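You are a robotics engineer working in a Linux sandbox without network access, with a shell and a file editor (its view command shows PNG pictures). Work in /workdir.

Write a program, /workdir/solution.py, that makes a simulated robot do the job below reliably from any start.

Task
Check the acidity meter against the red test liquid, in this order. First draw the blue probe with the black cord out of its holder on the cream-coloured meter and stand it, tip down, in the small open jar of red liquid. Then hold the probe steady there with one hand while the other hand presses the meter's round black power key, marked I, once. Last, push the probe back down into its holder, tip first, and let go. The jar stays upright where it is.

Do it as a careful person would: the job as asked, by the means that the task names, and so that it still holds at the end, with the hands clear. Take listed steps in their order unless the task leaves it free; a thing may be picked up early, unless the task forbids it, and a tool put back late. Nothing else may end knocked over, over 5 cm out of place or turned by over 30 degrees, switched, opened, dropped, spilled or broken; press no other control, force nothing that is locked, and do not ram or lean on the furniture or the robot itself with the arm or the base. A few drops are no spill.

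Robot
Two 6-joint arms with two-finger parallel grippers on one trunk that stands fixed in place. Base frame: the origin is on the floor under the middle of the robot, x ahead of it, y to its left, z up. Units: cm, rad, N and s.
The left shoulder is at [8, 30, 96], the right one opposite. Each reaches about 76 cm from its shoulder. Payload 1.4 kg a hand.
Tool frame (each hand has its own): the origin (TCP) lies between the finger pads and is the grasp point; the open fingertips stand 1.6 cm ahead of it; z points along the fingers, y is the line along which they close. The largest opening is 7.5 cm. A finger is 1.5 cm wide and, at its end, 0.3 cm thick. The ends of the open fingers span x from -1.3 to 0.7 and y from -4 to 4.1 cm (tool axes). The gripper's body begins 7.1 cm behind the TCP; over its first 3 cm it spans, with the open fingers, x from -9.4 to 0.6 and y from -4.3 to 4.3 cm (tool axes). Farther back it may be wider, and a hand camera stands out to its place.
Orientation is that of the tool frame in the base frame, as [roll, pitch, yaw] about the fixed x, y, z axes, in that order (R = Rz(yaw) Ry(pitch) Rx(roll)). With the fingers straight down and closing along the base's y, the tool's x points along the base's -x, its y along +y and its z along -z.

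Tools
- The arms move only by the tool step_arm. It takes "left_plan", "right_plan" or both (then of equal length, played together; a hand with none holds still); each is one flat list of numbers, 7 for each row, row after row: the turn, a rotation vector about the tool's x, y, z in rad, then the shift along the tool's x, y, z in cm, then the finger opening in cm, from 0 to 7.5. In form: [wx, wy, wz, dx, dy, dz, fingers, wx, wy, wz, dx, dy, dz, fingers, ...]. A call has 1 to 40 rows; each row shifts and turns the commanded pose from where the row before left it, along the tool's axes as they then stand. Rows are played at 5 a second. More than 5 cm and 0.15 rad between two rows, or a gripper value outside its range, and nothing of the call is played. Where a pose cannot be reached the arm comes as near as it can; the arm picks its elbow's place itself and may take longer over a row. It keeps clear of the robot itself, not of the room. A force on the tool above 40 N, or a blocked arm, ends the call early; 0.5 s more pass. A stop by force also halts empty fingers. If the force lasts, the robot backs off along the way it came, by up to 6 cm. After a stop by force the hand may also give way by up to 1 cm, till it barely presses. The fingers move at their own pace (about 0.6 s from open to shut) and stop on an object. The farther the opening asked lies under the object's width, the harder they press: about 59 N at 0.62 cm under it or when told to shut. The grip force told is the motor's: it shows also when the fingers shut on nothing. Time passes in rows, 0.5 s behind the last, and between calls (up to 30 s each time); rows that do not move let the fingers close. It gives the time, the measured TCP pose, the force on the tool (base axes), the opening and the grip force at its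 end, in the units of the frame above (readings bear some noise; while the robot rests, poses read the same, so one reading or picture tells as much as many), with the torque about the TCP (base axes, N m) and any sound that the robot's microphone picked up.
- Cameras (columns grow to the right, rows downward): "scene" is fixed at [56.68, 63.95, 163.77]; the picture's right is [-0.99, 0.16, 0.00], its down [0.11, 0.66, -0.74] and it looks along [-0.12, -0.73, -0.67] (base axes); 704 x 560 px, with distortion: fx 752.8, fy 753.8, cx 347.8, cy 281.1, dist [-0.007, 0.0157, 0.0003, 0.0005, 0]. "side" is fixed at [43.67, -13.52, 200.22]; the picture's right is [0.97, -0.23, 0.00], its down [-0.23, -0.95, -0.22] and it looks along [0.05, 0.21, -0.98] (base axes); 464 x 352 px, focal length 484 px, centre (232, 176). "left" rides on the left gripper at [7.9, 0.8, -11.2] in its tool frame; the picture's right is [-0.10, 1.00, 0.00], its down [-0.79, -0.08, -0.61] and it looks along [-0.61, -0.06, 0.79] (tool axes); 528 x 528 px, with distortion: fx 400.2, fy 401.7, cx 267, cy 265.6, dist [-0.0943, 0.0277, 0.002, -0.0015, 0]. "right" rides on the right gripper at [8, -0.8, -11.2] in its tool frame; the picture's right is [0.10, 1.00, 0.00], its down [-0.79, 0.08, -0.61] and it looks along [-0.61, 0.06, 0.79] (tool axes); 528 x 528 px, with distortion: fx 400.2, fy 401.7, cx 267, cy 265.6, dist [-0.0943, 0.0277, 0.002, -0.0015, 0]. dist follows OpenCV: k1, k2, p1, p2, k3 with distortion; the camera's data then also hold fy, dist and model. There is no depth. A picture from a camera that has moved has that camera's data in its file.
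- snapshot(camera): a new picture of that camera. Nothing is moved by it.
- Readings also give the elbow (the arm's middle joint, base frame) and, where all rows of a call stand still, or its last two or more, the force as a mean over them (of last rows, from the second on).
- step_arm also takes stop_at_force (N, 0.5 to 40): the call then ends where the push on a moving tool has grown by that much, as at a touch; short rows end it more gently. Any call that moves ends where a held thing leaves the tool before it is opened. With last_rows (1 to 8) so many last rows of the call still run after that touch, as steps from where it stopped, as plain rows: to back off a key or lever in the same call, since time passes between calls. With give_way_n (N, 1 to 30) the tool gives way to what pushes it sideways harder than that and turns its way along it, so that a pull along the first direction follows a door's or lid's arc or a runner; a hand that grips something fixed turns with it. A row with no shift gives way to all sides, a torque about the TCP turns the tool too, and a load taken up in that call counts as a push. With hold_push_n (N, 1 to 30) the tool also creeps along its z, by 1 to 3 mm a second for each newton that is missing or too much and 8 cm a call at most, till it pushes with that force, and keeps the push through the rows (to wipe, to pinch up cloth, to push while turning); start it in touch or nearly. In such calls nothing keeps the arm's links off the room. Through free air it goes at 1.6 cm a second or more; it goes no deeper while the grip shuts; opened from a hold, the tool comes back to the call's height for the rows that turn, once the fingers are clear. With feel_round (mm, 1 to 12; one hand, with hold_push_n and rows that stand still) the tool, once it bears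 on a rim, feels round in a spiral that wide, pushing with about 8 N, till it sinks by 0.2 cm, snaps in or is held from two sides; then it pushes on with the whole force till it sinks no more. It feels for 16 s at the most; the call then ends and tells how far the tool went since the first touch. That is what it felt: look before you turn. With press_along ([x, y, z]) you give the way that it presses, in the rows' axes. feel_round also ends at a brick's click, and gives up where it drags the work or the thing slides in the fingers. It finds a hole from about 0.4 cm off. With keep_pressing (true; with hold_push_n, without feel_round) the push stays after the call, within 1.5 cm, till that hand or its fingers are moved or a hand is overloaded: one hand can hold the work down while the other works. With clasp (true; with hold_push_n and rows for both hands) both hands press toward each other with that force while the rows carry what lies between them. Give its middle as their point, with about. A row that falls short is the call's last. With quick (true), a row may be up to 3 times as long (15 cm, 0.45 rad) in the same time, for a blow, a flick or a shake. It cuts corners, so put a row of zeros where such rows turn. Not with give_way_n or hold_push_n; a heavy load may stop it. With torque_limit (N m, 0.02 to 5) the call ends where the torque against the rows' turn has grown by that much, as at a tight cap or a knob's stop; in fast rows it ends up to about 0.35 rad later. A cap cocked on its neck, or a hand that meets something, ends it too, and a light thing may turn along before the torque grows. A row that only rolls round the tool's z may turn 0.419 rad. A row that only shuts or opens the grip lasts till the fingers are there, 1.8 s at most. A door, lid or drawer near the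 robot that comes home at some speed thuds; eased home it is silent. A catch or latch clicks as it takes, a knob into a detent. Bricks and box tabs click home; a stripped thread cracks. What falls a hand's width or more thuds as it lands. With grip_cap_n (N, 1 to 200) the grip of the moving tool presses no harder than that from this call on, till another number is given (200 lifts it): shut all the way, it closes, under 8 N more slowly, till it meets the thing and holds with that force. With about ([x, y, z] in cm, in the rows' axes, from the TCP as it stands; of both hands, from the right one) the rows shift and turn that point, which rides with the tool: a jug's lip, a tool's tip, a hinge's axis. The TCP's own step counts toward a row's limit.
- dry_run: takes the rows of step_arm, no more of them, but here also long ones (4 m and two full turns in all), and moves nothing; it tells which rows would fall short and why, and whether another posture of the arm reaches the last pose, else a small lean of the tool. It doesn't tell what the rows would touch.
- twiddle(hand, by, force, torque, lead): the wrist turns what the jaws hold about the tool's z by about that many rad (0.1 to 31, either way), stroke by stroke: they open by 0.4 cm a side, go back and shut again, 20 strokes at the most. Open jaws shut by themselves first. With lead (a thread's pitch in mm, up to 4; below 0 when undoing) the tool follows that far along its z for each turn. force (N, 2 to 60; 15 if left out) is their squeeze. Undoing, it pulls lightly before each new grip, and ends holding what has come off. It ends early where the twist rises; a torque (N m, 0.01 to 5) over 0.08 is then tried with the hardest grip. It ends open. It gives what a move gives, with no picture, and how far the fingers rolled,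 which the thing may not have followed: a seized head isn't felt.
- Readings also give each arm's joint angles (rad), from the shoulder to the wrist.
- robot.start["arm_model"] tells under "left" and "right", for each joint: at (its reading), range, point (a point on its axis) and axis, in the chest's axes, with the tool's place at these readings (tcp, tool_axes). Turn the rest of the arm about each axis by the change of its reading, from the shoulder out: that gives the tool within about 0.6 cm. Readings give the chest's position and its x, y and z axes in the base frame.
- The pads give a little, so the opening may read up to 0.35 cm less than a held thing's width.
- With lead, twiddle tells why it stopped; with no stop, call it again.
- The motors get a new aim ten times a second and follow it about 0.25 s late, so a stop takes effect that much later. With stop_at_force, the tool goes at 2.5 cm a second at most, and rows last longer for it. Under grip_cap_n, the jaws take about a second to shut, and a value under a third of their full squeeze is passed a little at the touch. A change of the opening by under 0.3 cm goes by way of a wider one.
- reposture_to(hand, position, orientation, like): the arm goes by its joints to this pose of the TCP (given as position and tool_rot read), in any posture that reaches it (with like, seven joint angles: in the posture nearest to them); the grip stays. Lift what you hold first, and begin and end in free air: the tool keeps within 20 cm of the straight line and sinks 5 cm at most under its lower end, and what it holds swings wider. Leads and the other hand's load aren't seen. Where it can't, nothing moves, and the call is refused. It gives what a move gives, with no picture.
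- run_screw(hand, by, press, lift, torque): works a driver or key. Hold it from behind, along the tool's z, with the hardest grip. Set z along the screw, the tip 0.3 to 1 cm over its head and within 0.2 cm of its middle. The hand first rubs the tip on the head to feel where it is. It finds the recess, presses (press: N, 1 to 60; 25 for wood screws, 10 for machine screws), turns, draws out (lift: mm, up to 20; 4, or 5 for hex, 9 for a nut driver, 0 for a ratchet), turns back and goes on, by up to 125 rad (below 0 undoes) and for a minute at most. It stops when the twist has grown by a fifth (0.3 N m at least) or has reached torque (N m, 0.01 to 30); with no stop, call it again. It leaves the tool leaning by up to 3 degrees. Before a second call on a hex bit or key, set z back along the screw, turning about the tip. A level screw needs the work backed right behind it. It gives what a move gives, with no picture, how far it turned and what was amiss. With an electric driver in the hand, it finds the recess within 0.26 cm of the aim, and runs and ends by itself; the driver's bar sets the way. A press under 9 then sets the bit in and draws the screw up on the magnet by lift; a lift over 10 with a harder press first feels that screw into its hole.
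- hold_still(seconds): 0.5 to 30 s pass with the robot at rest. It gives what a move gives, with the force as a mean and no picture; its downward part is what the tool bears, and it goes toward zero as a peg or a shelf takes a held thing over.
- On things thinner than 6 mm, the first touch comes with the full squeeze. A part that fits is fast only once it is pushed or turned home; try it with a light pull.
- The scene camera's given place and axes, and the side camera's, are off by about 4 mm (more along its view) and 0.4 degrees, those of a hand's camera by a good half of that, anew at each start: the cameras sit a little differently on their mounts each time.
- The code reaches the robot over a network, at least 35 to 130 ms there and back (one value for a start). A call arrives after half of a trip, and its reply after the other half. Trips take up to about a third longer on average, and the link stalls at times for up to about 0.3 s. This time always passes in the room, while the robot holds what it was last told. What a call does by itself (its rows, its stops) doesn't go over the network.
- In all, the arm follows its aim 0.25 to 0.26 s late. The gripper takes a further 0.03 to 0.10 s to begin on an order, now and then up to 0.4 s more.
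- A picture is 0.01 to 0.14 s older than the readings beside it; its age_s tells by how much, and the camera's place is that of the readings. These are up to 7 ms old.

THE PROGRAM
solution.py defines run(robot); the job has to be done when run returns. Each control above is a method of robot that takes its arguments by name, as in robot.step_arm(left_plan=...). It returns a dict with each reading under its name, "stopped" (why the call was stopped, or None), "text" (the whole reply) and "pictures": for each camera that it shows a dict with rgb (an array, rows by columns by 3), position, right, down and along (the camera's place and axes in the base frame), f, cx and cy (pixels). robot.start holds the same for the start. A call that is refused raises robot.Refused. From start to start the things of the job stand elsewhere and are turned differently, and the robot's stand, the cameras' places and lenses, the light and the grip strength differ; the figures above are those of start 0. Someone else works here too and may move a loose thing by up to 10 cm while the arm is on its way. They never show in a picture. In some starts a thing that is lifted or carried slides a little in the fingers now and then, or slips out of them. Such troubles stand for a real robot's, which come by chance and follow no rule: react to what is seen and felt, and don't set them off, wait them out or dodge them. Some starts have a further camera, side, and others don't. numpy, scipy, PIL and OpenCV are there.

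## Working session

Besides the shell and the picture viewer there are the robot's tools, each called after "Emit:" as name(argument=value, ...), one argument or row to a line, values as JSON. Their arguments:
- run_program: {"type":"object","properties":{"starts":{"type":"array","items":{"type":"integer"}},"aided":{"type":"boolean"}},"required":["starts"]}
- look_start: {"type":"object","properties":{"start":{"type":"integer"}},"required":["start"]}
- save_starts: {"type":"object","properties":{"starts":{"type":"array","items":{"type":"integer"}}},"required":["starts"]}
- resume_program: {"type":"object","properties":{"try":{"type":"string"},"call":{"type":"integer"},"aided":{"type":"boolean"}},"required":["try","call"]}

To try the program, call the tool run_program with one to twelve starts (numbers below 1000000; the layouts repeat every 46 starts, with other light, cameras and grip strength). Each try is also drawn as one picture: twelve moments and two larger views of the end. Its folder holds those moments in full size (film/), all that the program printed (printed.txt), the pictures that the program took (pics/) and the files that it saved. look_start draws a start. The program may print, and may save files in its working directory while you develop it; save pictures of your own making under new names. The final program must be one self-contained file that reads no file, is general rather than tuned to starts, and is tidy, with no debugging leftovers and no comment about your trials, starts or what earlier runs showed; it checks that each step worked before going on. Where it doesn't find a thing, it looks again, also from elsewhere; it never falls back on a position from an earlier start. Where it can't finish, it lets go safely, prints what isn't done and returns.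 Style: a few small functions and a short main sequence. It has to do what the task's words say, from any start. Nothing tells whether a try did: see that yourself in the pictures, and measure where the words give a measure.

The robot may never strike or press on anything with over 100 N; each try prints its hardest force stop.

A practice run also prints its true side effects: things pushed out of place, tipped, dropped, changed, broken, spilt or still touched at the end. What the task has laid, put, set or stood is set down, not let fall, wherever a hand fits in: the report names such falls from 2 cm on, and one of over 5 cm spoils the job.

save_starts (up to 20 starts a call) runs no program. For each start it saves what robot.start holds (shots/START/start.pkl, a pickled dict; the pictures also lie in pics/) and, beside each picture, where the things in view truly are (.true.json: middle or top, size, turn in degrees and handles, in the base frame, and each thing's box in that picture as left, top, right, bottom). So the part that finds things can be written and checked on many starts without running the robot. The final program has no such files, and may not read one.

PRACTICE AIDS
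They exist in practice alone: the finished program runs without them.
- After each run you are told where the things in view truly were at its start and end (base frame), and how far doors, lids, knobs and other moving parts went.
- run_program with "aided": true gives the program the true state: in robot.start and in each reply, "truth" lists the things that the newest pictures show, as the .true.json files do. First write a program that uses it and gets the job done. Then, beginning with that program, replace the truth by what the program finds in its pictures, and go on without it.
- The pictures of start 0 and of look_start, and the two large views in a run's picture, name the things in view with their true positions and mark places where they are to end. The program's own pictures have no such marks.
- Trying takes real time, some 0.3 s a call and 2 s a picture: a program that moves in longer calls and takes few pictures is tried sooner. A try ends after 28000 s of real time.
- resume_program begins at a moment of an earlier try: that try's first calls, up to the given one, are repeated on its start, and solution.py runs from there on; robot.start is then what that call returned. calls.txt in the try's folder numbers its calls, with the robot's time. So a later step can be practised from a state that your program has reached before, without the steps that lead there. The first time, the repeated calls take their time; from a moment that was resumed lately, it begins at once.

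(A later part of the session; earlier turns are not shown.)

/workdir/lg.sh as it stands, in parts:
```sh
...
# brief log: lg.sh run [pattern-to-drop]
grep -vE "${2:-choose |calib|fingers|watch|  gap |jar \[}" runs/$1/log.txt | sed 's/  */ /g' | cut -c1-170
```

Emit:
run_program(
  starts=[0,1,2,3,5,6,8,9,10,12,17,41],
  aided=true,
)

```text
start 0: the program ran to its end; ended at 291 s after 155 calls; force stops 0; side effects: probe is still touched; picture: runs/021_start0/film.png
truly, at the start (base frame, cm): meter probe middle [68.5, -2.4, 98.5], turned -90.0 degrees; red buffer jar middle [52.9, 13.9, 93.7], turned -135.0 degrees; meter power key middle [64.5, -7.5, 93.4], slid to -0.0 (shut 0.0, open 0.2); probe holder top [68.5, -2.4, 90.9], turned -90.0 degrees; tube clamp lever middle [37.4, -58.5, 101.0], turned to -0.0 degrees (shut 0.0, open 70.0); yellow screw cap middle [47.0, 40.0, 97.1], turned -90.0 degrees; red screw cap middle [42.0, 19.0, 90.7], turned -90.0 degrees; tube connector middle [34.7, -57.9, 90.7], turned -52.0 degrees; yellow buffer jar middle [47.0, 40.0, 93.7], turned -90.0 degrees; white screw cap middle [45.0, 50.0, 97.1], turned -90.0 degrees; sample jar middle [45.0, 50.0, 93.7], turned -90.0 degrees; peristaltic pump middle [46.4, -62.0, 98.2], turned -73.0 degrees; feed tube middle [32.4, -72.0, 94.7]; green test lead middle [53.6, -46.7, 109.5]; thumb nut middle [59.5, 30.0, 93.3], turned -90.0 degrees; flow cell middle [40.1, -69.7, 114.3], turned -90.0 degrees
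truly, at the end (base frame, cm): meter probe middle [68.7, -2.4, 107.0], turned -88.0 degrees; red buffer jar middle [52.9, 13.9, 93.7], turned -135.0 degrees; meter power key middle [64.5, -7.5, 93.4], slid to -0.0 (shut 0.0, open 0.2); probe holder top [68.5, -2.4, 90.9], turned -90.0 degrees; supply power switch middle [59.8, -23.8, 93.5], turned to -12.0 degrees (shut -12.0, open 12.0); probe cord middle [78.0, 0.9, 96.5]; calibration key middle [64.5, -12.5, 93.4], slid to -0.0 (shut 0.0, open 0.2); acidity meter middle [68.5, -8.0, 94.0], turned -90.0 degrees; yellow banana plug middle [64.5, -34.0, 102.5], turned -90.0 degrees; dial middle [80.0, 5.5, 94.8], turned to 0.0 degrees (shut 0.0, open 355.0); current supply middle [68.6, -29.0, 95.8], turned -90.0 degrees; kitchen timer middle [80.0, 5.5, 91.7], turned -90.0 degrees; parts tray middle [72.0, 12.5, 91.1], turned -86.0 degrees; stir bar middle [72.0, 13.5, 90.8], turned -30.0 degrees; current supply plug middle [88.2, -16.0, 97.5], turned -90.0 degrees; current supply cord middle [80.9, -18.6, 91.0]
truly, parts that move: meter power key slides from 0 (shut) to 2 (open) mm: -0 at the start, -0 to 0.7 on the way, -0 at the end; tube clamp lever turns from 0 (shut) to 70 (open) degrees: -0 at the start, -0 to -0 on the way, -0 at the end; current knob turns from 0 (shut) to 270 (open) degrees: 0 at the start, 0 to 0 on the way, 0 at the end; calibration key slides from 0 (shut) to 2 (open) mm: -0 at the start, -0 to -0 on the way, -0 at the end; dial turns from 0 (shut) to 355 (open) degrees: 0 at the start, 0 to 0 on the way, 0 at the end; supply power switch turns from -12 (shut) to 12 (open) degrees: -12 at the start, -12 to -12 on the way, -12 at the end; output key slides from 0 (shut) to 2 (open)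 mm: -0 at the start, -0 to -0 on the way, -0 at the end
EXC Trouble('the probe does not go into its holder')

start 1: the program ran to its end; ended at 241 s after 135 calls; force stops 0; side effects: probe is still touched; picture: runs/021_start1/film.png
truly, at the start (base frame, cm): meter probe middle [68.5, 7.6, 98.5], turned -90.0 degrees; red buffer jar middle [48.7, 22.3, 93.7], turned -170.0 degrees; meter power key middle [64.5, 2.5, 93.4], slid to -0.0 (shut 0.0, open 0.2); probe holder top [68.5, 7.6, 90.9], turned -90.0 degrees; tube clamp lever middle [37.4, -48.5, 101.0], turned to -0.0 degrees (shut 0.0, open 70.0); pump inlet tube middle [36.5, -47.2, 93.3]; tube connector middle [34.7, -47.9, 90.7], turned -52.0 degrees; red screw cap middle [42.0, 29.0, 90.7], turned -90.0 degrees; pump track shoe middle [38.4, -54.5, 99.5], slid to -0.0 (shut 0.0, open 0.6); pump direction switch middle [41.3, -49.5, 103.9], turned to 0.0 degrees (shut -25.0, open 25.0); pump rotor middle [38.7, -54.4, 96.2], turned to 0.0 degrees (shut 0.0, open 360.0); feed tube middle [32.4, -62.0, 94.7]; pump speed knob middle [43.8, -56.6, 104.1], turned to 135.0 degrees (shut 0.0, open 270.0); peristaltic pump middle [46.4, -52.0, 98.2], turned -73.0 degrees; yellow screw cap middle [47.0, 50.0, 97.1], turned -90.0 degrees; yellow buffer jar middle [47.0, 50.0, 93.7], turned -90.0 degrees
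truly, at the end (base frame, cm): meter probe middle [48.5, 22.2, 97.9], turned -84.0 degrees; red buffer jar middle [48.7, 22.3, 93.7], turned -170.0 degrees; meter power key middle [64.5, 2.5, 93.4], slid to -0.0 (shut 0.0, open 0.2); probe holder top [68.5, 7.6, 90.9], turned -90.0 degrees; red screw cap middle [42.0, 29.0, 90.7], turned -90.0 degrees; calibration key middle [64.5, -2.5, 93.4], slid to -0.0 (shut 0.0, open 0.2); supply power switch middle [59.8, -13.8, 93.5], turned to -12.0 degrees (shut -12.0, open 12.0); thumb nut middle [59.5, 32.0, 93.3], turned -90.0 degrees; acidity meter middle [68.5, 2.0, 94.0], turned -90.0 degrees; green banana plug middle [62.7, -20.2, 102.5], turned -90.0 degrees; probe cord middle [67.0, 19.0, 94.1]; stained titanium electrode middle [61.6, 36.0, 92.2], turned -90.0 degrees; thumb nut middle [59.5, 40.0, 93.3], turned -90.0 degrees; cell window frame middle [63.5, 36.0, 92.4], turned -90.0 degrees; thumb nut middle [67.5, 32.0, 93.3], turned -90.0 degrees; spare cell block middle [63.5, 36.0, 91.9], turned -90.0 degrees
truly, parts that move: meter power key slides from 0 (shut) to 2 (open) mm: -0 at the start, -0 to 1.3 on the way, -0 at the end; tube clamp lever turns from 0 (shut) to 70 (open) degrees: -0 at the start, -0 to -0 on the way, -0 at the end; pump track shoe slides from 0 (shut) to 6 (open) mm: -0 at the start, -0 to -0 on the way, -0 at the end; pump direction switch turns from -25 (shut) to 25 (open) degrees: 0 at the start, 0 to 0 on the way, 0 at the end; pump rotor turns from 0 (shut) to 360 (open) degrees: 0 at the start, 0 to 0 on the way, 0 at the end; pump speed knob turns from 0 (shut) to 270 (open) degrees: 135 at the start, 135 to 135 on the way, 135 at the end; calibration key slides from 0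 (shut) to 2 (open) mm: -0 at the start, -0 to -0 on the way, -0 at the end; supply power switch turns from -12 (shut) to 12 (open) degrees: -12 at the start, -12 to -12 on the way, -12 at the end
EXC Trouble('the power key does not answer')

start 2: the program ran to its end; ended at 294 s after 146 calls; force stops 0; side effects: none; picture: runs/021_start2/film.png
truly, at the start (base frame, cm): meter probe middle [68.5, -12.4, 98.5], turned -90.0 degrees; red buffer jar middle [46.8, -10.6, 93.7], turned 31.0 degrees; meter power key middle [64.5, -17.5, 93.4], slid to -0.0 (shut 0.0, open 0.2); probe holder top [68.5, -12.4, 90.9], turned -90.0 degrees; yellow screw cap middle [47.0, 30.0, 97.1], turned -90.0 degrees; white screw cap middle [45.0, 40.0, 97.1], turned -90.0 degrees; yellow buffer jar middle [47.0, 30.0, 93.7], turned -90.0 degrees; sample jar middle [45.0, 40.0, 93.7], turned -90.0 degrees; red screw cap middle [42.0, 9.0, 90.7], turned -90.0 degrees; green test lead middle [53.6, -56.7, 109.5]; thumb nut middle [59.5, 20.0, 93.3], turned -90.0 degrees; bench scale tare button middle [61.1, 37.6, 91.9], slid to -0.0 (shut 0.0, open 0.2); peristaltic pump middle [46.4, -72.0, 98.2], turned -73.0 degrees; thumb nut middle [59.5, 12.0, 93.3], turned -90.0 degrees; salt-crusted titanium electrode middle [62.7, 28.8, 90.0], turned -98.0 degrees; tube fitting middle [63.5, 21.0, 91.2], turned -90.0 degrees
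truly, at the end (base frame, cm): meter probe middle [68.3, -12.6, 98.5], turned -97.0 degrees; red buffer jar middle [46.8, -10.6, 93.7], turned 31.0 degrees; meter power key middle [64.5, -17.5, 93.4], slid to -0.0 (shut 0.0, open 0.2); probe holder top [68.5, -12.4, 90.9], turned -90.0 degrees; white screw cap middle [45.0, 40.0, 97.1], turned -90.0 degrees; sample jar middle [45.0, 40.0, 93.7], turned -90.0 degrees; yellow screw cap middle [47.0, 30.0, 97.1], turned -90.0 degrees; yellow buffer jar middle [47.0, 30.0, 93.7], turned -90.0 degrees; green test lead middle [53.6, -56.7, 109.5]; tube clamp lever middle [37.4, -68.5, 101.0], turned to -0.0 degrees (shut 0.0, open 70.0); pump direction switch middle [41.3, -69.5, 103.9], turned to 0.0 degrees (shut -25.0, open 25.0); pump inlet tube middle [36.5, -67.2, 93.3]; tube connector middle [34.7, -67.9, 90.7], turned -52.0 degrees; counter zero key middle [60.0, -44.2, 98.3], slid to -0.0 (shut 0.0, open 0.2); green banana plug middle [62.7, -40.2, 102.5], turned -90.0 degrees; current knob middle [59.1, -43.0, 93.6], turned to 0.0 degrees (shut 0.0, open 270.0)
truly, parts that move: meter power key slides from 0 (shut) to 2 (open) mm: -0 at the start, -0 to 1.2 on the way, -0 at the end; bench scale tare button slides from 0 (shut) to 2 (open) mm: -0 at the start, -0 to -0 on the way, -0 at the end; counter zero key slides from 0 (shut) to 2 (open) mm: -0 at the start, -0 to -0 on the way, -0 at the end; current knob turns from 0 (shut) to 270 (open) degrees: 0 at the start, 0 to 0 on the way, 0 at the end; output key slides from 0 (shut) to 2 (open) mm: -0 at the start, -0 to -0 on the way, -0 at the end; supply power switch turns from -12 (shut) to 12 (open) degrees: -12 at the start, -12 to -12 on the way,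 -12 at the end; calibration key slides from 0 (shut) to 2 (open) mm: -0 at the start, -0 to -0 on the way, -0 at the end; dial turns from 0 (shut) to 355 (open) degrees: 0 at the start, 0 to 0 on the way, 0 at the end

start 3: the program ran to its end; ended at 59 s after 26 calls; force stops 0; side effects: none; picture: runs/021_start3/film.png
truly, at the start (base frame, cm): meter probe middle [78.5, -2.4, 98.5], turned -90.0 degrees; red buffer jar middle [44.4, 5.5, 93.7], turned -151.0 degrees; meter power key middle [74.5, -7.5, 93.4], slid to -0.0 (shut 0.0, open 0.2); probe holder top [78.5, -2.4, 90.9], turned -90.0 degrees; red screw cap middle [52.0, 19.0, 90.7], turned -90.0 degrees; yellow buffer jar middle [57.0, 40.0, 93.7], turned -90.0 degrees; yellow screw cap middle [57.0, 40.0, 97.1], turned -90.0 degrees; sample jar middle [55.0, 50.0, 93.7], turned -90.0 degrees; white screw cap middle [55.0, 50.0, 97.1], turned -90.0 degrees; current knob middle [69.1, -33.0, 93.6], turned to 0.0 degrees (shut 0.0, open 270.0); thumb nut middle [69.5, 30.0, 93.3], turned -90.0 degrees; thumb nut middle [69.5, 22.0, 93.3], turned -90.0 degrees; output key middle [70.0, -27.4, 93.6], slid to -0.0 (shut 0.0, open 0.2); supply power switch middle [69.8, -23.8, 93.5], turned to -12.0 degrees (shut -12.0, open 12.0); counter zero key middle [70.0, -34.2, 98.3], slid to -0.0 (shut 0.0, open 0.2); stained titanium electrode middle [71.6, 26.0, 92.2], turned -90.0 degrees
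truly, at the end (base frame, cm): meter probe middle [78.5, -2.4, 98.5], turned -90.0 degrees; red buffer jar middle [44.4, 5.5, 93.7], turned -151.0 degrees; meter power key middle [74.5, -7.5, 93.4], slid to -0.0 (shut 0.0, open 0.2); probe holder top [78.5, -2.4, 90.9], turned -90.0 degrees; supply power switch middle [69.8, -23.8, 93.5], turned to -12.0 degrees (shut -12.0, open 12.0); calibration key middle [74.5, -12.5, 93.4], slid to -0.0 (shut 0.0, open 0.2); output key middle [70.0, -27.4, 93.6], slid to -0.0 (shut 0.0, open 0.2); green banana plug middle [72.7, -30.2, 102.5], turned -90.0 degrees; acidity meter middle [78.5, -8.0, 94.0], turned -90.0 degrees; counter zero key middle [70.0, -34.2, 98.3], slid to -0.0 (shut 0.0, open 0.2); current knob middle [69.1, -33.0, 93.6], turned to 0.0 degrees (shut 0.0, open 270.0); yellow banana plug middle [74.5, -34.0, 102.5], turned -90.0 degrees; current supply middle [78.6, -29.0, 95.8], turned -90.0 degrees; green test lead middle [63.6, -46.7, 109.5]; current supply cord middle [90.9, -18.6, 91.0]; dial middle [90.0, 5.5, 94.8], turned to 0.0 degrees (shut 0.0, open 355.0)
truly, parts that move: meter power key slides from 0 (shut) to 2 (open) mm: -0 at the start, -0 to -0 on the way, -0 at the end; current knob turns from 0 (shut) to 270 (open) degrees: 0 at the start, 0 to 0 on the way, 0 at the end; output key slides from 0 (shut) to 2 (open) mm: -0 at the start, -0 to -0 on the way, -0 at the end; supply power switch turns from -12 (shut) to 12 (open) degrees: -12 at the start, -12 to -12 on the way, -12 at the end; counter zero key slides from 0 (shut) to 2 (open) mm: -0 at the start, -0 to -0 on the way, -0 at the end; calibration key slides from 0 (shut) to 2 (open) mm: -0 at the start, -0 to -0 on the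 way, -0 at the end; dial turns from 0 (shut) to 355 (open) degrees: 0 at the start, 0 to 0 on the way, 0 at the end
EXC Trouble('the left arm has no room there')

start 5: the program ran to its end; ended at 515 s after 234 calls; force stops 0; side effects: none; picture: runs/021_start5/film.png
truly, at the start (base frame, cm): meter probe middle [78.5, -2.4, 98.5], turned -90.0 degrees; red buffer jar middle [45.4, -2.0, 93.7], turned 90.0 degrees; meter power key middle [74.5, -7.5, 93.4], slid to -0.0 (shut 0.0, open 0.2); probe holder top [78.5, -2.4, 90.9], turned -90.0 degrees; red screw cap middle [52.0, 19.0, 90.7], turned -90.0 degrees; yellow buffer jar middle [57.0, 40.0, 93.7], turned -90.0 degrees; yellow screw cap middle [57.0, 40.0, 97.1], turned -90.0 degrees; sample jar middle [55.0, 50.0, 93.7], turned -90.0 degrees; white screw cap middle [55.0, 50.0, 97.1], turned -90.0 degrees; tube clamp lever middle [47.4, -58.5, 101.0], turned to -0.0 degrees (shut 0.0, open 70.0); current knob middle [69.1, -33.0, 93.6], turned to 0.0 degrees (shut 0.0, open 270.0); thumb nut middle [69.5, 30.0, 93.3], turned -90.0 degrees; output key middle [70.0, -27.4, 93.6], slid to -0.0 (shut 0.0, open 0.2); thumb nut middle [69.5, 22.0, 93.3], turned -90.0 degrees; supply power switch middle [69.8, -23.8, 93.5], turned to -12.0 degrees (shut -12.0, open 12.0); counter zero key middle [70.0, -34.2, 98.3], slid to -0.0 (shut 0.0, open 0.2)
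truly, at the end (base frame, cm): meter probe middle [78.7, -2.4, 98.5], turned -144.0 degrees; red buffer jar middle [45.7, -2.1, 93.7], turned 92.0 degrees; meter power key middle [74.5, -7.5, 93.4], slid to -0.0 (shut 0.0, open 0.2); probe holder top [78.5, -2.4, 90.9], turned -90.0 degrees; tube clamp lever middle [47.4, -58.5, 101.0], turned to -0.0 degrees (shut 0.0, open 70.0); pump direction switch middle [51.3, -59.5, 103.9], turned to 0.0 degrees (shut -25.0, open 25.0); pump inlet tube middle [46.5, -57.2, 93.3]; tube connector middle [44.7, -57.9, 90.7], turned -52.0 degrees; white screw cap middle [55.0, 50.0, 97.1], turned -90.0 degrees; pump track shoe middle [48.4, -64.5, 99.5], slid to -0.0 (shut 0.0, open 0.6); yellow screw cap middle [57.0, 40.0, 97.1], turned -90.0 degrees; green crocodile clip middle [53.8, -65.4, 118.7], turned -90.0 degrees; pump rotor middle [48.7, -64.4, 96.2], turned to 0.0 degrees (shut 0.0, open 360.0); sample jar middle [55.0, 50.0, 93.7], turned -90.0 degrees; flow cell middle [50.1, -69.7, 114.3], turned -90.0 degrees; yellow buffer jar middle [57.0, 40.0, 93.7], turned -90.0 degrees
truly, parts that move: meter power key slides from 0 (shut) to 2 (open) mm: -0 at the start, -0 to 1.1 on the way, -0 at the end; tube clamp lever turns from 0 (shut) to 70 (open) degrees: -0 at the start, -0 to -0 on the way, -0 at the end; current knob turns from 0 (shut) to 270 (open) degrees: 0 at the start, 0 to 0 on the way, 0 at the end; output key slides from 0 (shut) to 2 (open) mm: -0 at the start, -0 to -0 on the way, -0 at the end; supply power switch turns from -12 (shut) to 12 (open) degrees: -12 at the start, -12 to -12 on the way, -12 at the end; counter zero key slides from 0 (shut) to 2 (open) mm: -0 at the start, -0 to -0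 on the way, -0 at the end; pump speed knob turns from 0 (shut) to 270 (open) degrees: 135 at the start, 135 to 135 on the way, 135 at the end; calibration key slides from 0 (shut) to 2 (open) mm: -0 at the start, -0 to -0 on the way, -0 at the end

start 6: the program ran to its end; ended at 345 s after 176 calls; force stops 0; side effects: none; picture: runs/021_start6/film.png
truly, at the start (base frame, cm): meter probe middle [68.5, -12.4, 98.5], turned -90.0 degrees; red buffer jar middle [49.9, 8.8, 93.7], turned -91.0 degrees; meter power key middle [64.5, -17.5, 93.4], slid to -0.0 (shut 0.0, open 0.2); probe holder top [68.5, -12.4, 90.9], turned -90.0 degrees; yellow screw cap middle [47.0, 30.0, 97.1], turned -90.0 degrees; white screw cap middle [45.0, 40.0, 97.1], turned -90.0 degrees; yellow buffer jar middle [47.0, 30.0, 93.7], turned -90.0 degrees; sample jar middle [45.0, 40.0, 93.7], turned -90.0 degrees; red screw cap middle [42.0, 9.0, 90.7], turned -90.0 degrees; thumb nut middle [59.5, 20.0, 93.3], turned -90.0 degrees; green test lead middle [53.6, -56.7, 109.5]; bench scale tare button middle [61.1, 37.6, 91.9], slid to -0.0 (shut 0.0, open 0.2); peristaltic pump middle [46.4, -72.0, 98.2], turned -73.0 degrees; thumb nut middle [59.5, 12.0, 93.3], turned -90.0 degrees; salt-crusted titanium electrode middle [62.7, 28.8, 90.0], turned -98.0 degrees; tube fitting middle [63.5, 21.0, 91.2], turned -90.0 degrees
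truly, at the end (base frame, cm): meter probe middle [68.7, -12.4, 98.5], turned -87.0 degrees; red buffer jar middle [49.9, 8.8, 93.7], turned -91.0 degrees; meter power key middle [64.5, -17.5, 93.4], slid to -0.0 (shut 0.0, open 0.2); probe holder top [68.5, -12.4, 90.9], turned -90.0 degrees; white screw cap middle [45.0, 40.0, 97.1], turned -90.0 degrees; sample jar middle [45.0, 40.0, 93.7], turned -90.0 degrees; yellow screw cap middle [47.0, 30.0, 97.1], turned -90.0 degrees; yellow buffer jar middle [47.0, 30.0, 93.7], turned -90.0 degrees; tube clamp lever middle [37.4, -68.5, 101.0], turned to -0.0 degrees (shut 0.0, open 70.0); green test lead middle [53.6, -56.7, 109.5]; pump direction switch middle [41.3, -69.5, 103.9], turned to 0.0 degrees (shut -25.0, open 25.0); pump inlet tube middle [36.5, -67.2, 93.3]; tube connector middle [34.7, -67.9, 90.7], turned -52.0 degrees; counter zero key middle [60.0, -44.2, 98.3], slid to -0.0 (shut 0.0, open 0.2); green banana plug middle [62.7, -40.2, 102.5], turned -90.0 degrees; current knob middle [59.1, -43.0, 93.6], turned to 0.0 degrees (shut 0.0, open 270.0)
truly, parts that move: meter power key slides from 0 (shut) to 2 (open) mm: -0 at the start, -0 to 0.7 on the way, -0 at the end; bench scale tare button slides from 0 (shut) to 2 (open) mm: -0 at the start, -0 to -0 on the way, -0 at the end; counter zero key slides from 0 (shut) to 2 (open) mm: -0 at the start, -0 to -0 on the way, -0 at the end; current knob turns from 0 (shut) to 270 (open) degrees: 0 at the start, 0 to 0 on the way, 0 at the end; output key slides from 0 (shut) to 2 (open) mm: -0 at the start, -0 to -0 on the way, -0 at the end; supply power switch turns from -12 (shut) to 12 (open) degrees: -12 at the start, -12 to -12 on the way, -12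 at the end; calibration key slides from 0 (shut) to 2 (open) mm: -0 at the start, -0 to -0 on the way, -0 at the end; dial turns from 0 (shut) to 355 (open) degrees: 0 at the start, 0 to 0 on the way, 0 at the end

start 8: the program ran to its end; ended at 275 s after 120 calls; force stops 0; side effects: none; picture: runs/021_start8/film.png
truly, at the start (base frame, cm): meter probe middle [73.5, 2.6, 98.5], turned -90.0 degrees; red buffer jar middle [43.5, 1.9, 93.7], turned 132.0 degrees; meter power key middle [69.5, -2.5, 93.4], slid to -0.0 (shut 0.0, open 0.2); probe holder top [73.5, 2.6, 90.9], turned -90.0 degrees; red screw cap middle [47.0, 24.0, 90.7], turned -90.0 degrees; yellow buffer jar middle [52.0, 45.0, 93.7], turned -90.0 degrees; yellow screw cap middle [52.0, 45.0, 97.1], turned -90.0 degrees; tube clamp lever middle [42.4, -53.5, 101.0], turned to -0.0 degrees (shut 0.0, open 70.0); sample jar middle [50.0, 55.0, 93.7], turned -90.0 degrees; white screw cap middle [50.0, 55.0, 97.1], turned -90.0 degrees; current knob middle [64.1, -28.0, 93.6], turned to 0.0 degrees (shut 0.0, open 270.0); thumb nut middle [64.5, 27.0, 93.3], turned -90.0 degrees; thumb nut middle [64.5, 35.0, 93.3], turned -90.0 degrees; peristaltic pump middle [51.4, -57.0, 98.2], turned -73.0 degrees; supply power switch middle [64.8, -18.8, 93.5], turned to -12.0 degrees (shut -12.0, open 12.0); green test lead middle [58.6, -41.7, 109.5]
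truly, at the end (base frame, cm): meter probe middle [73.6, 2.7, 98.5], turned -92.0 degrees; red buffer jar middle [43.5, 1.9, 93.7], turned 133.0 degrees; meter power key middle [69.5, -2.5, 93.4], slid to -0.0 (shut 0.0, open 0.2); probe holder top [73.5, 2.6, 90.9], turned -90.0 degrees; tube clamp lever middle [42.4, -53.5, 101.0], turned to -0.0 degrees (shut 0.0, open 70.0); pump direction switch middle [46.3, -54.5, 103.9], turned to 0.0 degrees (shut -25.0, open 25.0); pump inlet tube middle [41.5, -52.2, 93.3]; pump track shoe middle [43.4, -59.5, 99.5], slid to -0.0 (shut 0.0, open 0.6); tube connector middle [39.7, -52.9, 90.7], turned -52.0 degrees; green crocodile clip middle [48.8, -60.4, 118.7], turned -90.0 degrees; flow cell middle [45.1, -64.7, 114.3], turned -90.0 degrees; pump rotor middle [43.7, -59.4, 96.2], turned to 0.0 degrees (shut 0.0, open 360.0); yellow screw cap middle [52.0, 45.0, 97.1], turned -90.0 degrees; white screw cap middle [50.0, 55.0, 97.1], turned -90.0 degrees; yellow crocodile clip middle [44.2, -68.0, 119.6], turned -90.0 degrees; green test lead middle [58.6, -41.7, 109.5]
truly, parts that move: meter power key slides from 0 (shut) to 2 (open) mm: -0 at the start, -0 to -0 on the way, -0 at the end; tube clamp lever turns from 0 (shut) to 70 (open) degrees: -0 at the start, -0 to -0 on the way, -0 at the end; current knob turns from 0 (shut) to 270 (open) degrees: 0 at the start, 0 to 0 on the way, 0 at the end; supply power switch turns from -12 (shut) to 12 (open) degrees: -12 at the start, -12 to -12 on the way, -12 at the end; calibration key slides from 0 (shut) to 2 (open) mm: -0 at the start, -0 to -0 on the way, -0 at the end; dial turns from 0 (shut) to 355 (open) degrees: 0 at the start, 0 to 0 on the way, 0 at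 the end; output key slides from 0 (shut) to 2 (open) mm: -0 at the start, -0 to -0 on the way, -0 at the end; counter zero key slides from 0 (shut) to 2 (open) mm: -0 at the start, -0 to -0 on the way, -0 at the end

start 9: the program ran to its end; ended at 69 s after 32 calls; force stops 0; side effects: buffer tipped; spilled 3 ml or g; buffer was pushed out of place; buffer is still touched; something was spilt; picture: runs/021_start9/film.png
truly, at the start (base frame, cm): meter probe middle [73.5, -7.4, 98.5], turned -90.0 degrees; red buffer jar middle [57.5, 2.2, 93.7], turned -172.0 degrees; meter power key middle [69.5, -12.5, 93.4], slid to -0.0 (shut 0.0, open 0.2); probe holder top [73.5, -7.4, 90.9], turned -90.0 degrees; yellow buffer jar middle [52.0, 35.0, 93.7], turned -90.0 degrees; red screw cap middle [47.0, 14.0, 90.7], turned -90.0 degrees; yellow screw cap middle [52.0, 35.0, 97.1], turned -90.0 degrees; sample jar middle [50.0, 45.0, 93.7], turned -90.0 degrees; white screw cap middle [50.0, 45.0, 97.1], turned -90.0 degrees; supply power switch middle [64.8, -28.8, 93.5], turned to -12.0 degrees (shut -12.0, open 12.0); output key middle [65.0, -32.4, 93.6], slid to -0.0 (shut 0.0, open 0.2); current knob middle [64.1, -38.0, 93.6], turned to 0.0 degrees (shut 0.0, open 270.0); thumb nut middle [64.5, 25.0, 93.3], turned -90.0 degrees; counter zero key middle [65.0, -39.2, 98.3], slid to -0.0 (shut 0.0, open 0.2); thumb nut middle [64.5, 17.0, 93.3], turned -90.0 degrees; bench scale tare button middle [66.1, 42.6, 91.9], slid to -0.0 (shut 0.0, open 0.2)
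truly, at the end (base frame, cm): meter probe middle [73.5, -7.4, 98.5], turned -90.0 degrees; red buffer jar middle [56.8, -1.2, 93.6], turned 173.0 degrees; meter power key middle [69.5, -12.5, 93.4], slid to -0.0 (shut 0.0, open 0.2); probe holder top [73.5, -7.4, 90.9], turned -90.0 degrees; calibration key middle [69.5, -17.5, 93.4], slid to -0.0 (shut 0.0, open 0.2); acidity meter middle [73.5, -13.0, 94.0], turned -90.0 degrees; supply power switch middle [64.8, -28.8, 93.5], turned to -12.0 degrees (shut -12.0, open 12.0); green banana plug middle [67.7, -35.2, 102.5], turned -90.0 degrees; output key middle [65.0, -32.4, 93.6], slid to -0.0 (shut 0.0, open 0.2); yellow banana plug middle [69.5, -39.0, 102.5], turned -90.0 degrees; current knob middle [64.1, -38.0, 93.6], turned to 0.0 degrees (shut 0.0, open 270.0); dial middle [85.0, 0.5, 94.8], turned to 0.0 degrees (shut 0.0, open 355.0); parts tray middle [77.0, 7.5, 91.1], turned -86.0 degrees; current supply middle [73.6, -34.0, 95.8], turned -90.0 degrees; stir bar middle [77.0, 8.5, 90.8], turned -30.0 degrees; kitchen timer middle [85.0, 0.5, 91.7], turned -90.0 degrees
truly, parts that move: meter power key slides from 0 (shut) to 2 (open) mm: -0 at the start, -0 to -0 on the way, -0 at the end; supply power switch turns from -12 (shut) to 12 (open) degrees: -12 at the start, -12 to -12 on the way, -12 at the end; output key slides from 0 (shut) to 2 (open) mm: -0 at the start, -0 to -0 on the way, -0 at the end; current knob turns from 0 (shut) to 270 (open) degrees: 0 at the start, 0 to 0 on the way, 0 at the end; counter zero key slides from 0 (shut) to 2 (open) mm: -0 at the start, -0 to -0 on the way, -0 at the end; bench scale tare button slides from 0 (shut) to 2 (open) mm: -0 at the start, -0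 to -0 on the way, -0 at the end; calibration key slides from 0 (shut) to 2 (open) mm: -0 at the start, -0 to -0 on the way, -0 at the end; pump speed knob turns from 0 (shut) to 270 (open) degrees: 135 at the start, 135 to 135 on the way, 135 at the end
EXC Trouble('the left arm has no room there')

start 10: the program ran to its end; ended at 296 s after 148 calls; force stops 0; side effects: buffer was pushed out of place; picture: runs/021_start10/film.png
truly, at the start (base frame, cm): meter probe middle [68.5, -7.4, 98.5], turned -90.0 degrees; red buffer jar middle [49.8, -0.2, 93.7], turned -122.0 degrees; meter power key middle [64.5, -12.5, 93.4], slid to -0.0 (shut 0.0, open 0.2); probe holder top [68.5, -7.4, 90.9], turned -90.0 degrees; yellow screw cap middle [47.0, 35.0, 97.1], turned -90.0 degrees; yellow buffer jar middle [47.0, 35.0, 93.7], turned -90.0 degrees; white screw cap middle [45.0, 45.0, 97.1], turned -90.0 degrees; sample jar middle [45.0, 45.0, 93.7], turned -90.0 degrees; pump inlet tube middle [36.5, -62.2, 93.3]; red screw cap middle [42.0, 14.0, 90.7], turned -90.0 degrees; tube connector middle [34.7, -62.9, 90.7], turned -52.0 degrees; thumb nut middle [59.5, 25.0, 93.3], turned -90.0 degrees; green test lead middle [53.6, -51.7, 109.5]; peristaltic pump middle [46.4, -67.0, 98.2], turned -73.0 degrees; pump speed knob middle [43.8, -71.6, 104.1], turned to 135.0 degrees (shut 0.0, open 270.0); thumb nut middle [59.5, 17.0, 93.3], turned -90.0 degrees
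truly, at the end (base frame, cm): meter probe middle [68.7, -7.5, 98.5], turned -102.0 degrees; red buffer jar middle [47.5, 4.7, 93.7], turned -100.0 degrees; meter power key middle [64.5, -12.5, 93.4], slid to -0.0 (shut 0.0, open 0.2); probe holder top [68.5, -7.4, 90.9], turned -90.0 degrees; white screw cap middle [45.0, 45.0, 97.1], turned -90.0 degrees; yellow screw cap middle [47.0, 35.0, 97.1], turned -90.0 degrees; sample jar middle [45.0, 45.0, 93.7], turned -90.0 degrees; tube clamp lever middle [37.4, -63.5, 101.0], turned to -0.0 degrees (shut 0.0, open 70.0); yellow buffer jar middle [47.0, 35.0, 93.7], turned -90.0 degrees; pump direction switch middle [41.3, -64.5, 103.9], turned to 0.0 degrees (shut -25.0, open 25.0); green test lead middle [53.6, -51.7, 109.5]; pump inlet tube middle [36.5, -62.2, 93.3]; tube connector middle [34.7, -62.9, 90.7], turned -52.0 degrees; pump track shoe middle [38.4, -69.5, 99.5], slid to -0.0 (shut 0.0, open 0.6); green crocodile clip middle [43.8, -70.4, 118.7], turned -90.0 degrees; pump rotor middle [38.7, -69.4, 96.2], turned to 0.0 degrees (shut 0.0, open 360.0)
truly, parts that move: meter power key slides from 0 (shut) to 2 (open) mm: -0 at the start, -0 to 0.7 on the way, -0 at the end; pump speed knob turns from 0 (shut) to 270 (open) degrees: 135 at the start, 135 to 135 on the way, 135 at the end; tube clamp lever turns from 0 (shut) to 70 (open) degrees: -0 at the start, -0 to -0 on the way, -0 at the end; calibration key slides from 0 (shut) to 2 (open) mm: -0 at the start, -0 to -0 on the way, -0 at the end; dial turns from 0 (shut) to 355 (open) degrees: 0 at the start, 0 to 0 on the way, -0 at the end; supply power switch turns from -12 (shut) to 12 (open) degrees: -12 at the start, -12 to -12 on the way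, -12 at the end; output key slides from 0 (shut) to 2 (open) mm: -0 at the start, -0 to -0 on the way, -0 at the end; counter zero key slides from 0 (shut) to 2 (open) mm: -0 at the start, -0 to -0 on the way, -0 at the end

start 12: the program ran to its end; ended at 270 s after 122 calls; force stops 0; side effects: none; picture: runs/021_start12/film.png
truly, at the start (base frame, cm): meter probe middle [68.5, -2.4, 98.5], turned -90.0 degrees; red buffer jar middle [48.4, 2.9, 93.7], turned -48.0 degrees; meter power key middle [64.5, -7.5, 93.4], slid to -0.0 (shut 0.0, open 0.2); probe holder top [68.5, -2.4, 90.9], turned -90.0 degrees; tube clamp lever middle [37.4, -58.5, 101.0], turned to -0.0 degrees (shut 0.0, open 70.0); pump inlet tube middle [36.5, -57.2, 93.3]; yellow screw cap middle [47.0, 40.0, 97.1], turned -90.0 degrees; red screw cap middle [42.0, 19.0, 90.7], turned -90.0 degrees; tube connector middle [34.7, -57.9, 90.7], turned -52.0 degrees; yellow buffer jar middle [47.0, 40.0, 93.7], turned -90.0 degrees; pump direction switch middle [41.3, -59.5, 103.9], turned to 0.0 degrees (shut -25.0, open 25.0); pump track shoe middle [38.4, -64.5, 99.5], slid to -0.0 (shut 0.0, open 0.6); pump rotor middle [38.7, -64.4, 96.2], turned to 0.0 degrees (shut 0.0, open 360.0); white screw cap middle [45.0, 50.0, 97.1], turned -90.0 degrees; sample jar middle [45.0, 50.0, 93.7], turned -90.0 degrees; feed tube middle [32.4, -72.0, 94.7]
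truly, at the end (base frame, cm): meter probe middle [68.3, -2.5, 98.5], turned -77.0 degrees; red buffer jar middle [44.3, 3.3, 93.7], turned -22.0 degrees; meter power key middle [64.5, -7.5, 93.4], slid to -0.0 (shut 0.0, open 0.2); probe holder top [68.5, -2.4, 90.9], turned -90.0 degrees; tube clamp lever middle [37.4, -58.5, 101.0], turned to -0.0 degrees (shut 0.0, open 70.0); pump direction switch middle [41.3, -59.5, 103.9], turned to 0.0 degrees (shut -25.0, open 25.0); white screw cap middle [45.0, 50.0, 97.1], turned -90.0 degrees; yellow screw cap middle [47.0, 40.0, 97.1], turned -90.0 degrees; pump inlet tube middle [36.5, -57.2, 93.3]; green test lead middle [53.6, -46.7, 109.5]; tube connector middle [34.7, -57.9, 90.7], turned -52.0 degrees; sample jar middle [45.0, 50.0, 93.7], turned -90.0 degrees; pump track shoe middle [38.4, -64.5, 99.5], slid to -0.0 (shut 0.0, open 0.6); yellow buffer jar middle [47.0, 40.0, 93.7], turned -90.0 degrees; flow cell middle [40.1, -69.7, 114.3], turned -90.0 degrees; pump rotor middle [38.7, -64.4, 96.2], turned to 0.0 degrees (shut 0.0, open 360.0)
truly, parts that move: meter power key slides from 0 (shut) to 2 (open) mm: -0 at the start, -0 to 0.7 on the way, -0 at the end; tube clamp lever turns from 0 (shut) to 70 (open) degrees: -0 at the start, -0 to -0 on the way, -0 at the end; pump direction switch turns from -25 (shut) to 25 (open) degrees: 0 at the start, 0 to 0 on the way, 0 at the end; pump track shoe slides from 0 (shut) to 6 (open) mm: -0 at the start, -0 to -0 on the way, -0 at the end; pump rotor turns from 0 (shut) to 360 (open) degrees: 0 at the start, 0 to 0 on the way, 0 at the end; calibration key slides from 0 (shut) to 2 (open) mm: -0 at the start, -0 to -0 on the way, -0 at the end; dial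 turns from 0 (shut) to 355 (open) degrees: 0 at the start, 0 to 0 on the way, 0 at the end; supply power switch turns from -12 (shut) to 12 (open) degrees: -12 at the start, -12 to -12 on the way, -12 at the end

start 17: the program ran to its end; ended at 90 s after 39 calls; force stops 0; side effects: probe is still touched; picture: runs/021_start17/film.png
truly, at the start (base frame, cm): meter probe middle [73.5, -2.4, 98.5], turned -90.0 degrees; red buffer jar middle [54.4, 3.5, 93.7], turned -124.0 degrees; meter power key middle [69.5, -7.5, 93.4], slid to -0.0 (shut 0.0, open 0.2); probe holder top [73.5, -2.4, 90.9], turned -90.0 degrees; red screw cap middle [47.0, 19.0, 90.7], turned -90.0 degrees; yellow buffer jar middle [52.0, 40.0, 93.7], turned -90.0 degrees; yellow screw cap middle [52.0, 40.0, 97.1], turned -90.0 degrees; sample jar middle [50.0, 50.0, 93.7], turned -90.0 degrees; white screw cap middle [50.0, 50.0, 97.1], turned -90.0 degrees; tube clamp lever middle [42.4, -58.5, 101.0], turned to -0.0 degrees (shut 0.0, open 70.0); current knob middle [64.1, -33.0, 93.6], turned to 0.0 degrees (shut 0.0, open 270.0); thumb nut middle [64.5, 30.0, 93.3], turned -90.0 degrees; output key middle [65.0, -27.4, 93.6], slid to -0.0 (shut 0.0, open 0.2); supply power switch middle [64.8, -23.8, 93.5], turned to -12.0 degrees (shut -12.0, open 12.0); thumb nut middle [64.5, 22.0, 93.3], turned -90.0 degrees; counter zero key middle [65.0, -34.2, 98.3], slid to -0.0 (shut 0.0, open 0.2)
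truly, at the end (base frame, cm): meter probe middle [72.9, -2.3, 105.3], turned -77.0 degrees; red buffer jar middle [54.4, 3.5, 93.7], turned -124.0 degrees; meter power key middle [69.5, -7.5, 93.4], slid to -0.0 (shut 0.0, open 0.2); probe holder top [73.5, -2.4, 90.9], turned -90.0 degrees; supply power switch middle [64.8, -23.8, 93.5], turned to -12.0 degrees (shut -12.0, open 12.0); green banana plug middle [67.7, -30.2, 102.5], turned -90.0 degrees; calibration key middle [69.5, -12.5, 93.4], slid to -0.0 (shut 0.0, open 0.2); output key middle [65.0, -27.4, 93.6], slid to -0.0 (shut 0.0, open 0.2); acidity meter middle [73.5, -8.0, 94.0], turned -90.0 degrees; dial middle [85.0, 5.5, 94.8], turned to 0.0 degrees (shut 0.0, open 355.0); probe cord middle [90.0, -1.4, 96.1]; current supply middle [73.6, -29.0, 95.8], turned -90.0 degrees; kitchen timer middle [85.0, 5.5, 91.7], turned -90.0 degrees; parts tray middle [77.0, 12.5, 91.1], turned -86.0 degrees; stir bar middle [77.0, 13.5, 90.8], turned -30.0 degrees; current supply plug middle [93.2, -16.0, 97.5], turned -90.0 degrees
truly, parts that move: meter power key slides from 0 (shut) to 2 (open) mm: -0 at the start, -0 to -0 on the way, -0 at the end; tube clamp lever turns from 0 (shut) to 70 (open) degrees: -0 at the start, -0 to -0 on the way, -0 at the end; current knob turns from 0 (shut) to 270 (open) degrees: 0 at the start, 0 to 0 on the way, 0 at the end; output key slides from 0 (shut) to 2 (open) mm: -0 at the start, -0 to -0 on the way, -0 at the end; supply power switch turns from -12 (shut) to 12 (open) degrees: -12 at the start, -12 to -12 on the way, -12 at the end; counter zero key slides from 0 (shut) to 2 (open) mm: -0 at the start, -0 to -0 on the way, -0 at the end; pump speed knob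 turns from 0 (shut) to 270 (open) degrees: 135 at the start, 135 to 135 on the way, 135 at the end; calibration key slides from 0 (shut) to 2 (open) mm: -0 at the start, -0 to -0 on the way, -0 at the end
EXC Trouble('the probe has not come out of its holder')

start 41: the program ran to its end; ended at 379 s after 185 calls; force stops 0; side effects: none; picture: runs/021_start41/film.png
truly, at the start (base frame, cm): meter probe middle [68.5, -22.4, 98.5], turned -90.0 degrees; red buffer jar middle [50.0, -10.7, 93.7], turned -83.0 degrees; meter power key middle [64.5, -27.5, 93.4], slid to -0.0 (shut 0.0, open 0.2); probe holder top [68.5, -22.4, 90.9], turned -90.0 degrees; white screw cap middle [45.0, 30.0, 97.1], turned -90.0 degrees; sample jar middle [45.0, 30.0, 93.7], turned -90.0 degrees; yellow screw cap middle [47.0, 20.0, 97.1], turned -90.0 degrees; yellow buffer jar middle [47.0, 20.0, 93.7], turned -90.0 degrees; bench scale tare button middle [61.1, 27.6, 91.9], slid to -0.0 (shut 0.0, open 0.2); heat knob middle [57.6, 46.0, 93.2], turned to 0.0 degrees (shut 0.0, open 270.0); red screw cap middle [42.0, -1.0, 90.7], turned -90.0 degrees; thumb nut middle [59.5, 10.0, 93.3], turned -90.0 degrees; green test lead middle [53.6, -66.7, 109.5]; current knob middle [59.1, -53.0, 93.6], turned to 0.0 degrees (shut 0.0, open 270.0); supply power switch middle [59.8, -43.8, 93.5], turned to -12.0 degrees (shut -12.0, open 12.0); salt-crusted titanium electrode middle [62.7, 18.8, 90.0], turned -98.0 degrees
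truly, at the end (base frame, cm): meter probe middle [68.7, -22.4, 98.5], turned -101.0 degrees; red buffer jar middle [49.6, -10.9, 93.7], turned -83.0 degrees; meter power key middle [64.5, -27.5, 93.4], slid to -0.0 (shut 0.0, open 0.2); probe holder top [68.5, -22.4, 90.9], turned -90.0 degrees; white screw cap middle [45.0, 30.0, 97.1], turned -90.0 degrees; sample jar middle [45.0, 30.0, 93.7], turned -90.0 degrees; yellow screw cap middle [47.0, 20.0, 97.1], turned -90.0 degrees; yellow buffer jar middle [47.0, 20.0, 93.7], turned -90.0 degrees; green test lead middle [53.6, -66.7, 109.5]; heat knob middle [57.6, 46.0, 93.2], turned to 0.0 degrees (shut 0.0, open 270.0); green banana plug middle [62.7, -50.2, 102.5], turned -90.0 degrees; supply power switch middle [59.8, -43.8, 93.5], turned to -12.0 degrees (shut -12.0, open 12.0); counter zero key middle [60.0, -54.2, 98.3], slid to -0.0 (shut 0.0, open 0.2); output key middle [60.0, -47.4, 93.6], slid to -0.0 (shut 0.0, open 0.2); current knob middle [59.1, -53.0, 93.6], turned to 0.0 degrees (shut 0.0, open 270.0); yellow banana plug middle [64.5, -54.0, 102.5], turned -90.0 degrees
truly, parts that move: meter power key slides from 0 (shut) to 2 (open) mm: -0 at the start, -0 to 1.2 on the way, -0 at the end; bench scale tare button slides from 0 (shut) to 2 (open) mm: -0 at the start, -0 to -0 on the way, -0 at the end; heat knob turns from 0 (shut) to 270 (open) degrees: 0 at the start, 0 to 0 on the way, 0 at the end; current knob turns from 0 (shut) to 270 (open) degrees: 0 at the start, 0 to 0 on the way, 0 at the end; supply power switch turns from -12 (shut) to 12 (open) degrees: -12 at the start, -12 to -12 on the way, -12 at the end; calibration key slides from 0 (shut) to 2 (open) mm: -0 at the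 start, -0 to -0 on the way, -0 at the end; dial turns from 0 (shut) to 355 (open) degrees: 0 at the start, 0 to 0 on the way, 0 at the end; counter zero key slides from 0 (shut) to 2 (open) mm: -0 at the start, -0 to -0 on the way, -0 at the end
```

```bash
cd /workdir; for s in 9 3 17; do echo "== $s"; grep -vE "calib|fingers|  gap |File|^ *[a-z_]+[ .(]|\^\^" runs/021_start$s/log.txt | sed 's/  */ /g; s/ lag .*//' | cut -c1-150 | tail -24; done
```

```text
== 9
 19 38 jar [-16.03 9.69] [0. 0. 0.61] TRUE [-16. 9.6 3.7] tilt 0
 19 38 watch right
 19 38 choose r [ 0.24 0.02 8.16 -0.02 0.05] cost 1.2 gap 5.0 spare 2.5
 20 43 follow r [-16.51 -15.64 16.41] [25. 51. -0.]
 23 43 jar [-15.93 9.7 ] [0.19 0. 0.42] TRUE [-16. 9.6 3.7] tilt 0
 24 49 follow r [-49.25 -31.59 23.94] [-13. 62. 4.]
 24 49 choose_carrier
 24 49 choose l [ 0.11 -0.8 -0.28 0.39] cost 6.8 gap 1.9 spare 1.0
 24 49 choose r [-0.01 0.06 -0.05 0.02] cost 0.0 gap 4.7 spare 1.5
 24 49 watch right
 24 49 choose r [ 0.29 -0.09 7.54 0.08 0.17] cost 2.0 gap 5.2 spare 3.0
 25 54 follow r [-17.16 -13.58 16.41] [37. 50. 2.]
 25 54 take left
 26 57 choose l [0.25] cost 67.0 gap 0.3 spare -0.1
 28 69 follow l [-7.06 0.45 15.49] [-16. -9. -3.]
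 32 69 jar [-16.12 7.66] [0. 0.17 0.17 0.5 ] TRUE [-16.7 6.2 3.6] tilt 60
 32 69 probe [0.11 0.2 8.29] tip [-0.29 0.06 0.8 ] tilt 3.2 [0.23 0.42 0.48 0.58] TRUE [0. 0. 8.5] tilt 0
 32 69 TROUBLE the left arm has no room there
 32 69 Traceback (most recent call last):
 try: _run(Proxy(robot))
 try: r = f(*a, **kw)
 try: r = f(*a, **kw)
<run_path>.Trouble: the left arm has no room there

== 3
 15 32 follow l [-54.81 41.95 24.32] [18. 61. 2.]
 15 32 watch right
 15 32 choose r [-0.29 -0.22 1.9 -0.06 0.04] cost 0.9 gap 7.1 spare 2.6
 16 39 follow r [-14.51 -7.19 11.21] [-5. 35. -1.]
 19 39 jar [-34.07 7.69] [0. 0.25 0.83] TRUE [-34.1 7.9 3.7] tilt 0
 19 39 watch right
 19 39 choose r [ 0.12 -0.08 8.46 -0.05 0.02] cost 1.6 gap 4.9 spare 2.9
 20 44 follow r [-17.46 -15.03 14.5 ] [19. 43. -1.]
 23 44 jar [-34.19 7.65] [0. 0.92 0.89] TRUE [-34.1 7.9 3.7] tilt 0
 24 50 follow r [-54.31 -37.38 25.09] [-15. 56. -0.]
 24 50 choose_carrier
 24 50 choose l [ 0.04 1. -0.32 0.6 ] cost 18.8 gap 1.3 spare 0.5
 24 50 choose r [-0.01 -0.9 -0.25 0.47] cost 6.3 gap 2.2 spare 1.1
 24 50 watch right
 24 50 choose r [ 0.19 -0.21 6.66 0.08 0.16] cost 2.6 gap 4.9 spare 2.3
 25 56 follow r [-17.5 -11.91 13.67] [34. 43. 2.]
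 25 56 take left
 26 59 TROUBLE the left arm has no room there
 26 59 Traceback (most recent call last):
 try: _run(Proxy(robot))
 try: r = f(*a, **kw)
 try: r = f(*a, **kw)
<run_path>.Trouble: the left arm has no room there

== 17
 24 50 choose l [ 0.16 0.6 -0.18 0.02] cost 1.3 gap 3.2 spare 1.4
 24 50 choose r [-0.04 0.16 -0.13 0.03] cost 0.2 gap 3.6 spare 1.5
 24 50 watch right
 24 50 choose r [ 0.23 -0.08 7.25 0.09 0.18] cost 2.2 gap 5.2 spare 1.6
 25 57 follow r [-17.27 -13.33 16.42] [39. 51. 3.]
 25 57 take left
 26 59 choose l [-0.07] cost 13.9 gap 0.4 spare 1.9
 27 69 follow l [-5.64 3.23 13.12] [-29. 1. -0.]
 31 69 jar [-19.18 5.89] [0. 0.61 0.06 0.61] TRUE [-19.1 5.9 3.7] tilt 0
 31 69 probe [0.1 0.18 8.5 ] tip [0.07 0.17 1. ] tilt 0.3 [0.38 0.42 0.31 0.56] TRUE [0. 0. 8.5] tilt 0
 31 69 choose l [-0.05] cost 15.0 gap 0.4 spare 1.8
 32 78 follow l [-0.2 0.42 13.54] [-28. 1. -0.]
 33 81 draw left
 33 81 choose l [-0. -0.3] cost 8.0 gap 0.9 spare 0.5
 34 87 follow l [-0.14 0.29 8.97] [-27. -1. 0.]
 35 89 steer l [1] [-0.14 0.38 9.54] [-27. -2. 0.]
 39 89 jar [-19.2 5.92] [0. 0.75 0.81 0.64] TRUE [-19.1 5.9 3.7] tilt 0
 39 89 probe [-0.63 0.11 15.29] tip [-0.16 -0.03 7.8 ] tilt 3.7 [0.38 0.94 0.5 0.94] TRUE [-0.6 0.1 15.3] tilt 4
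 39 89 TROUBLE the probe has not come out of its holder
 39 89 Traceback (most recent call last):
 try: _run(Proxy(robot))
 try: r = f(*a, **kw)
<run_path>.Trouble: the probe has not come out of its holder
```

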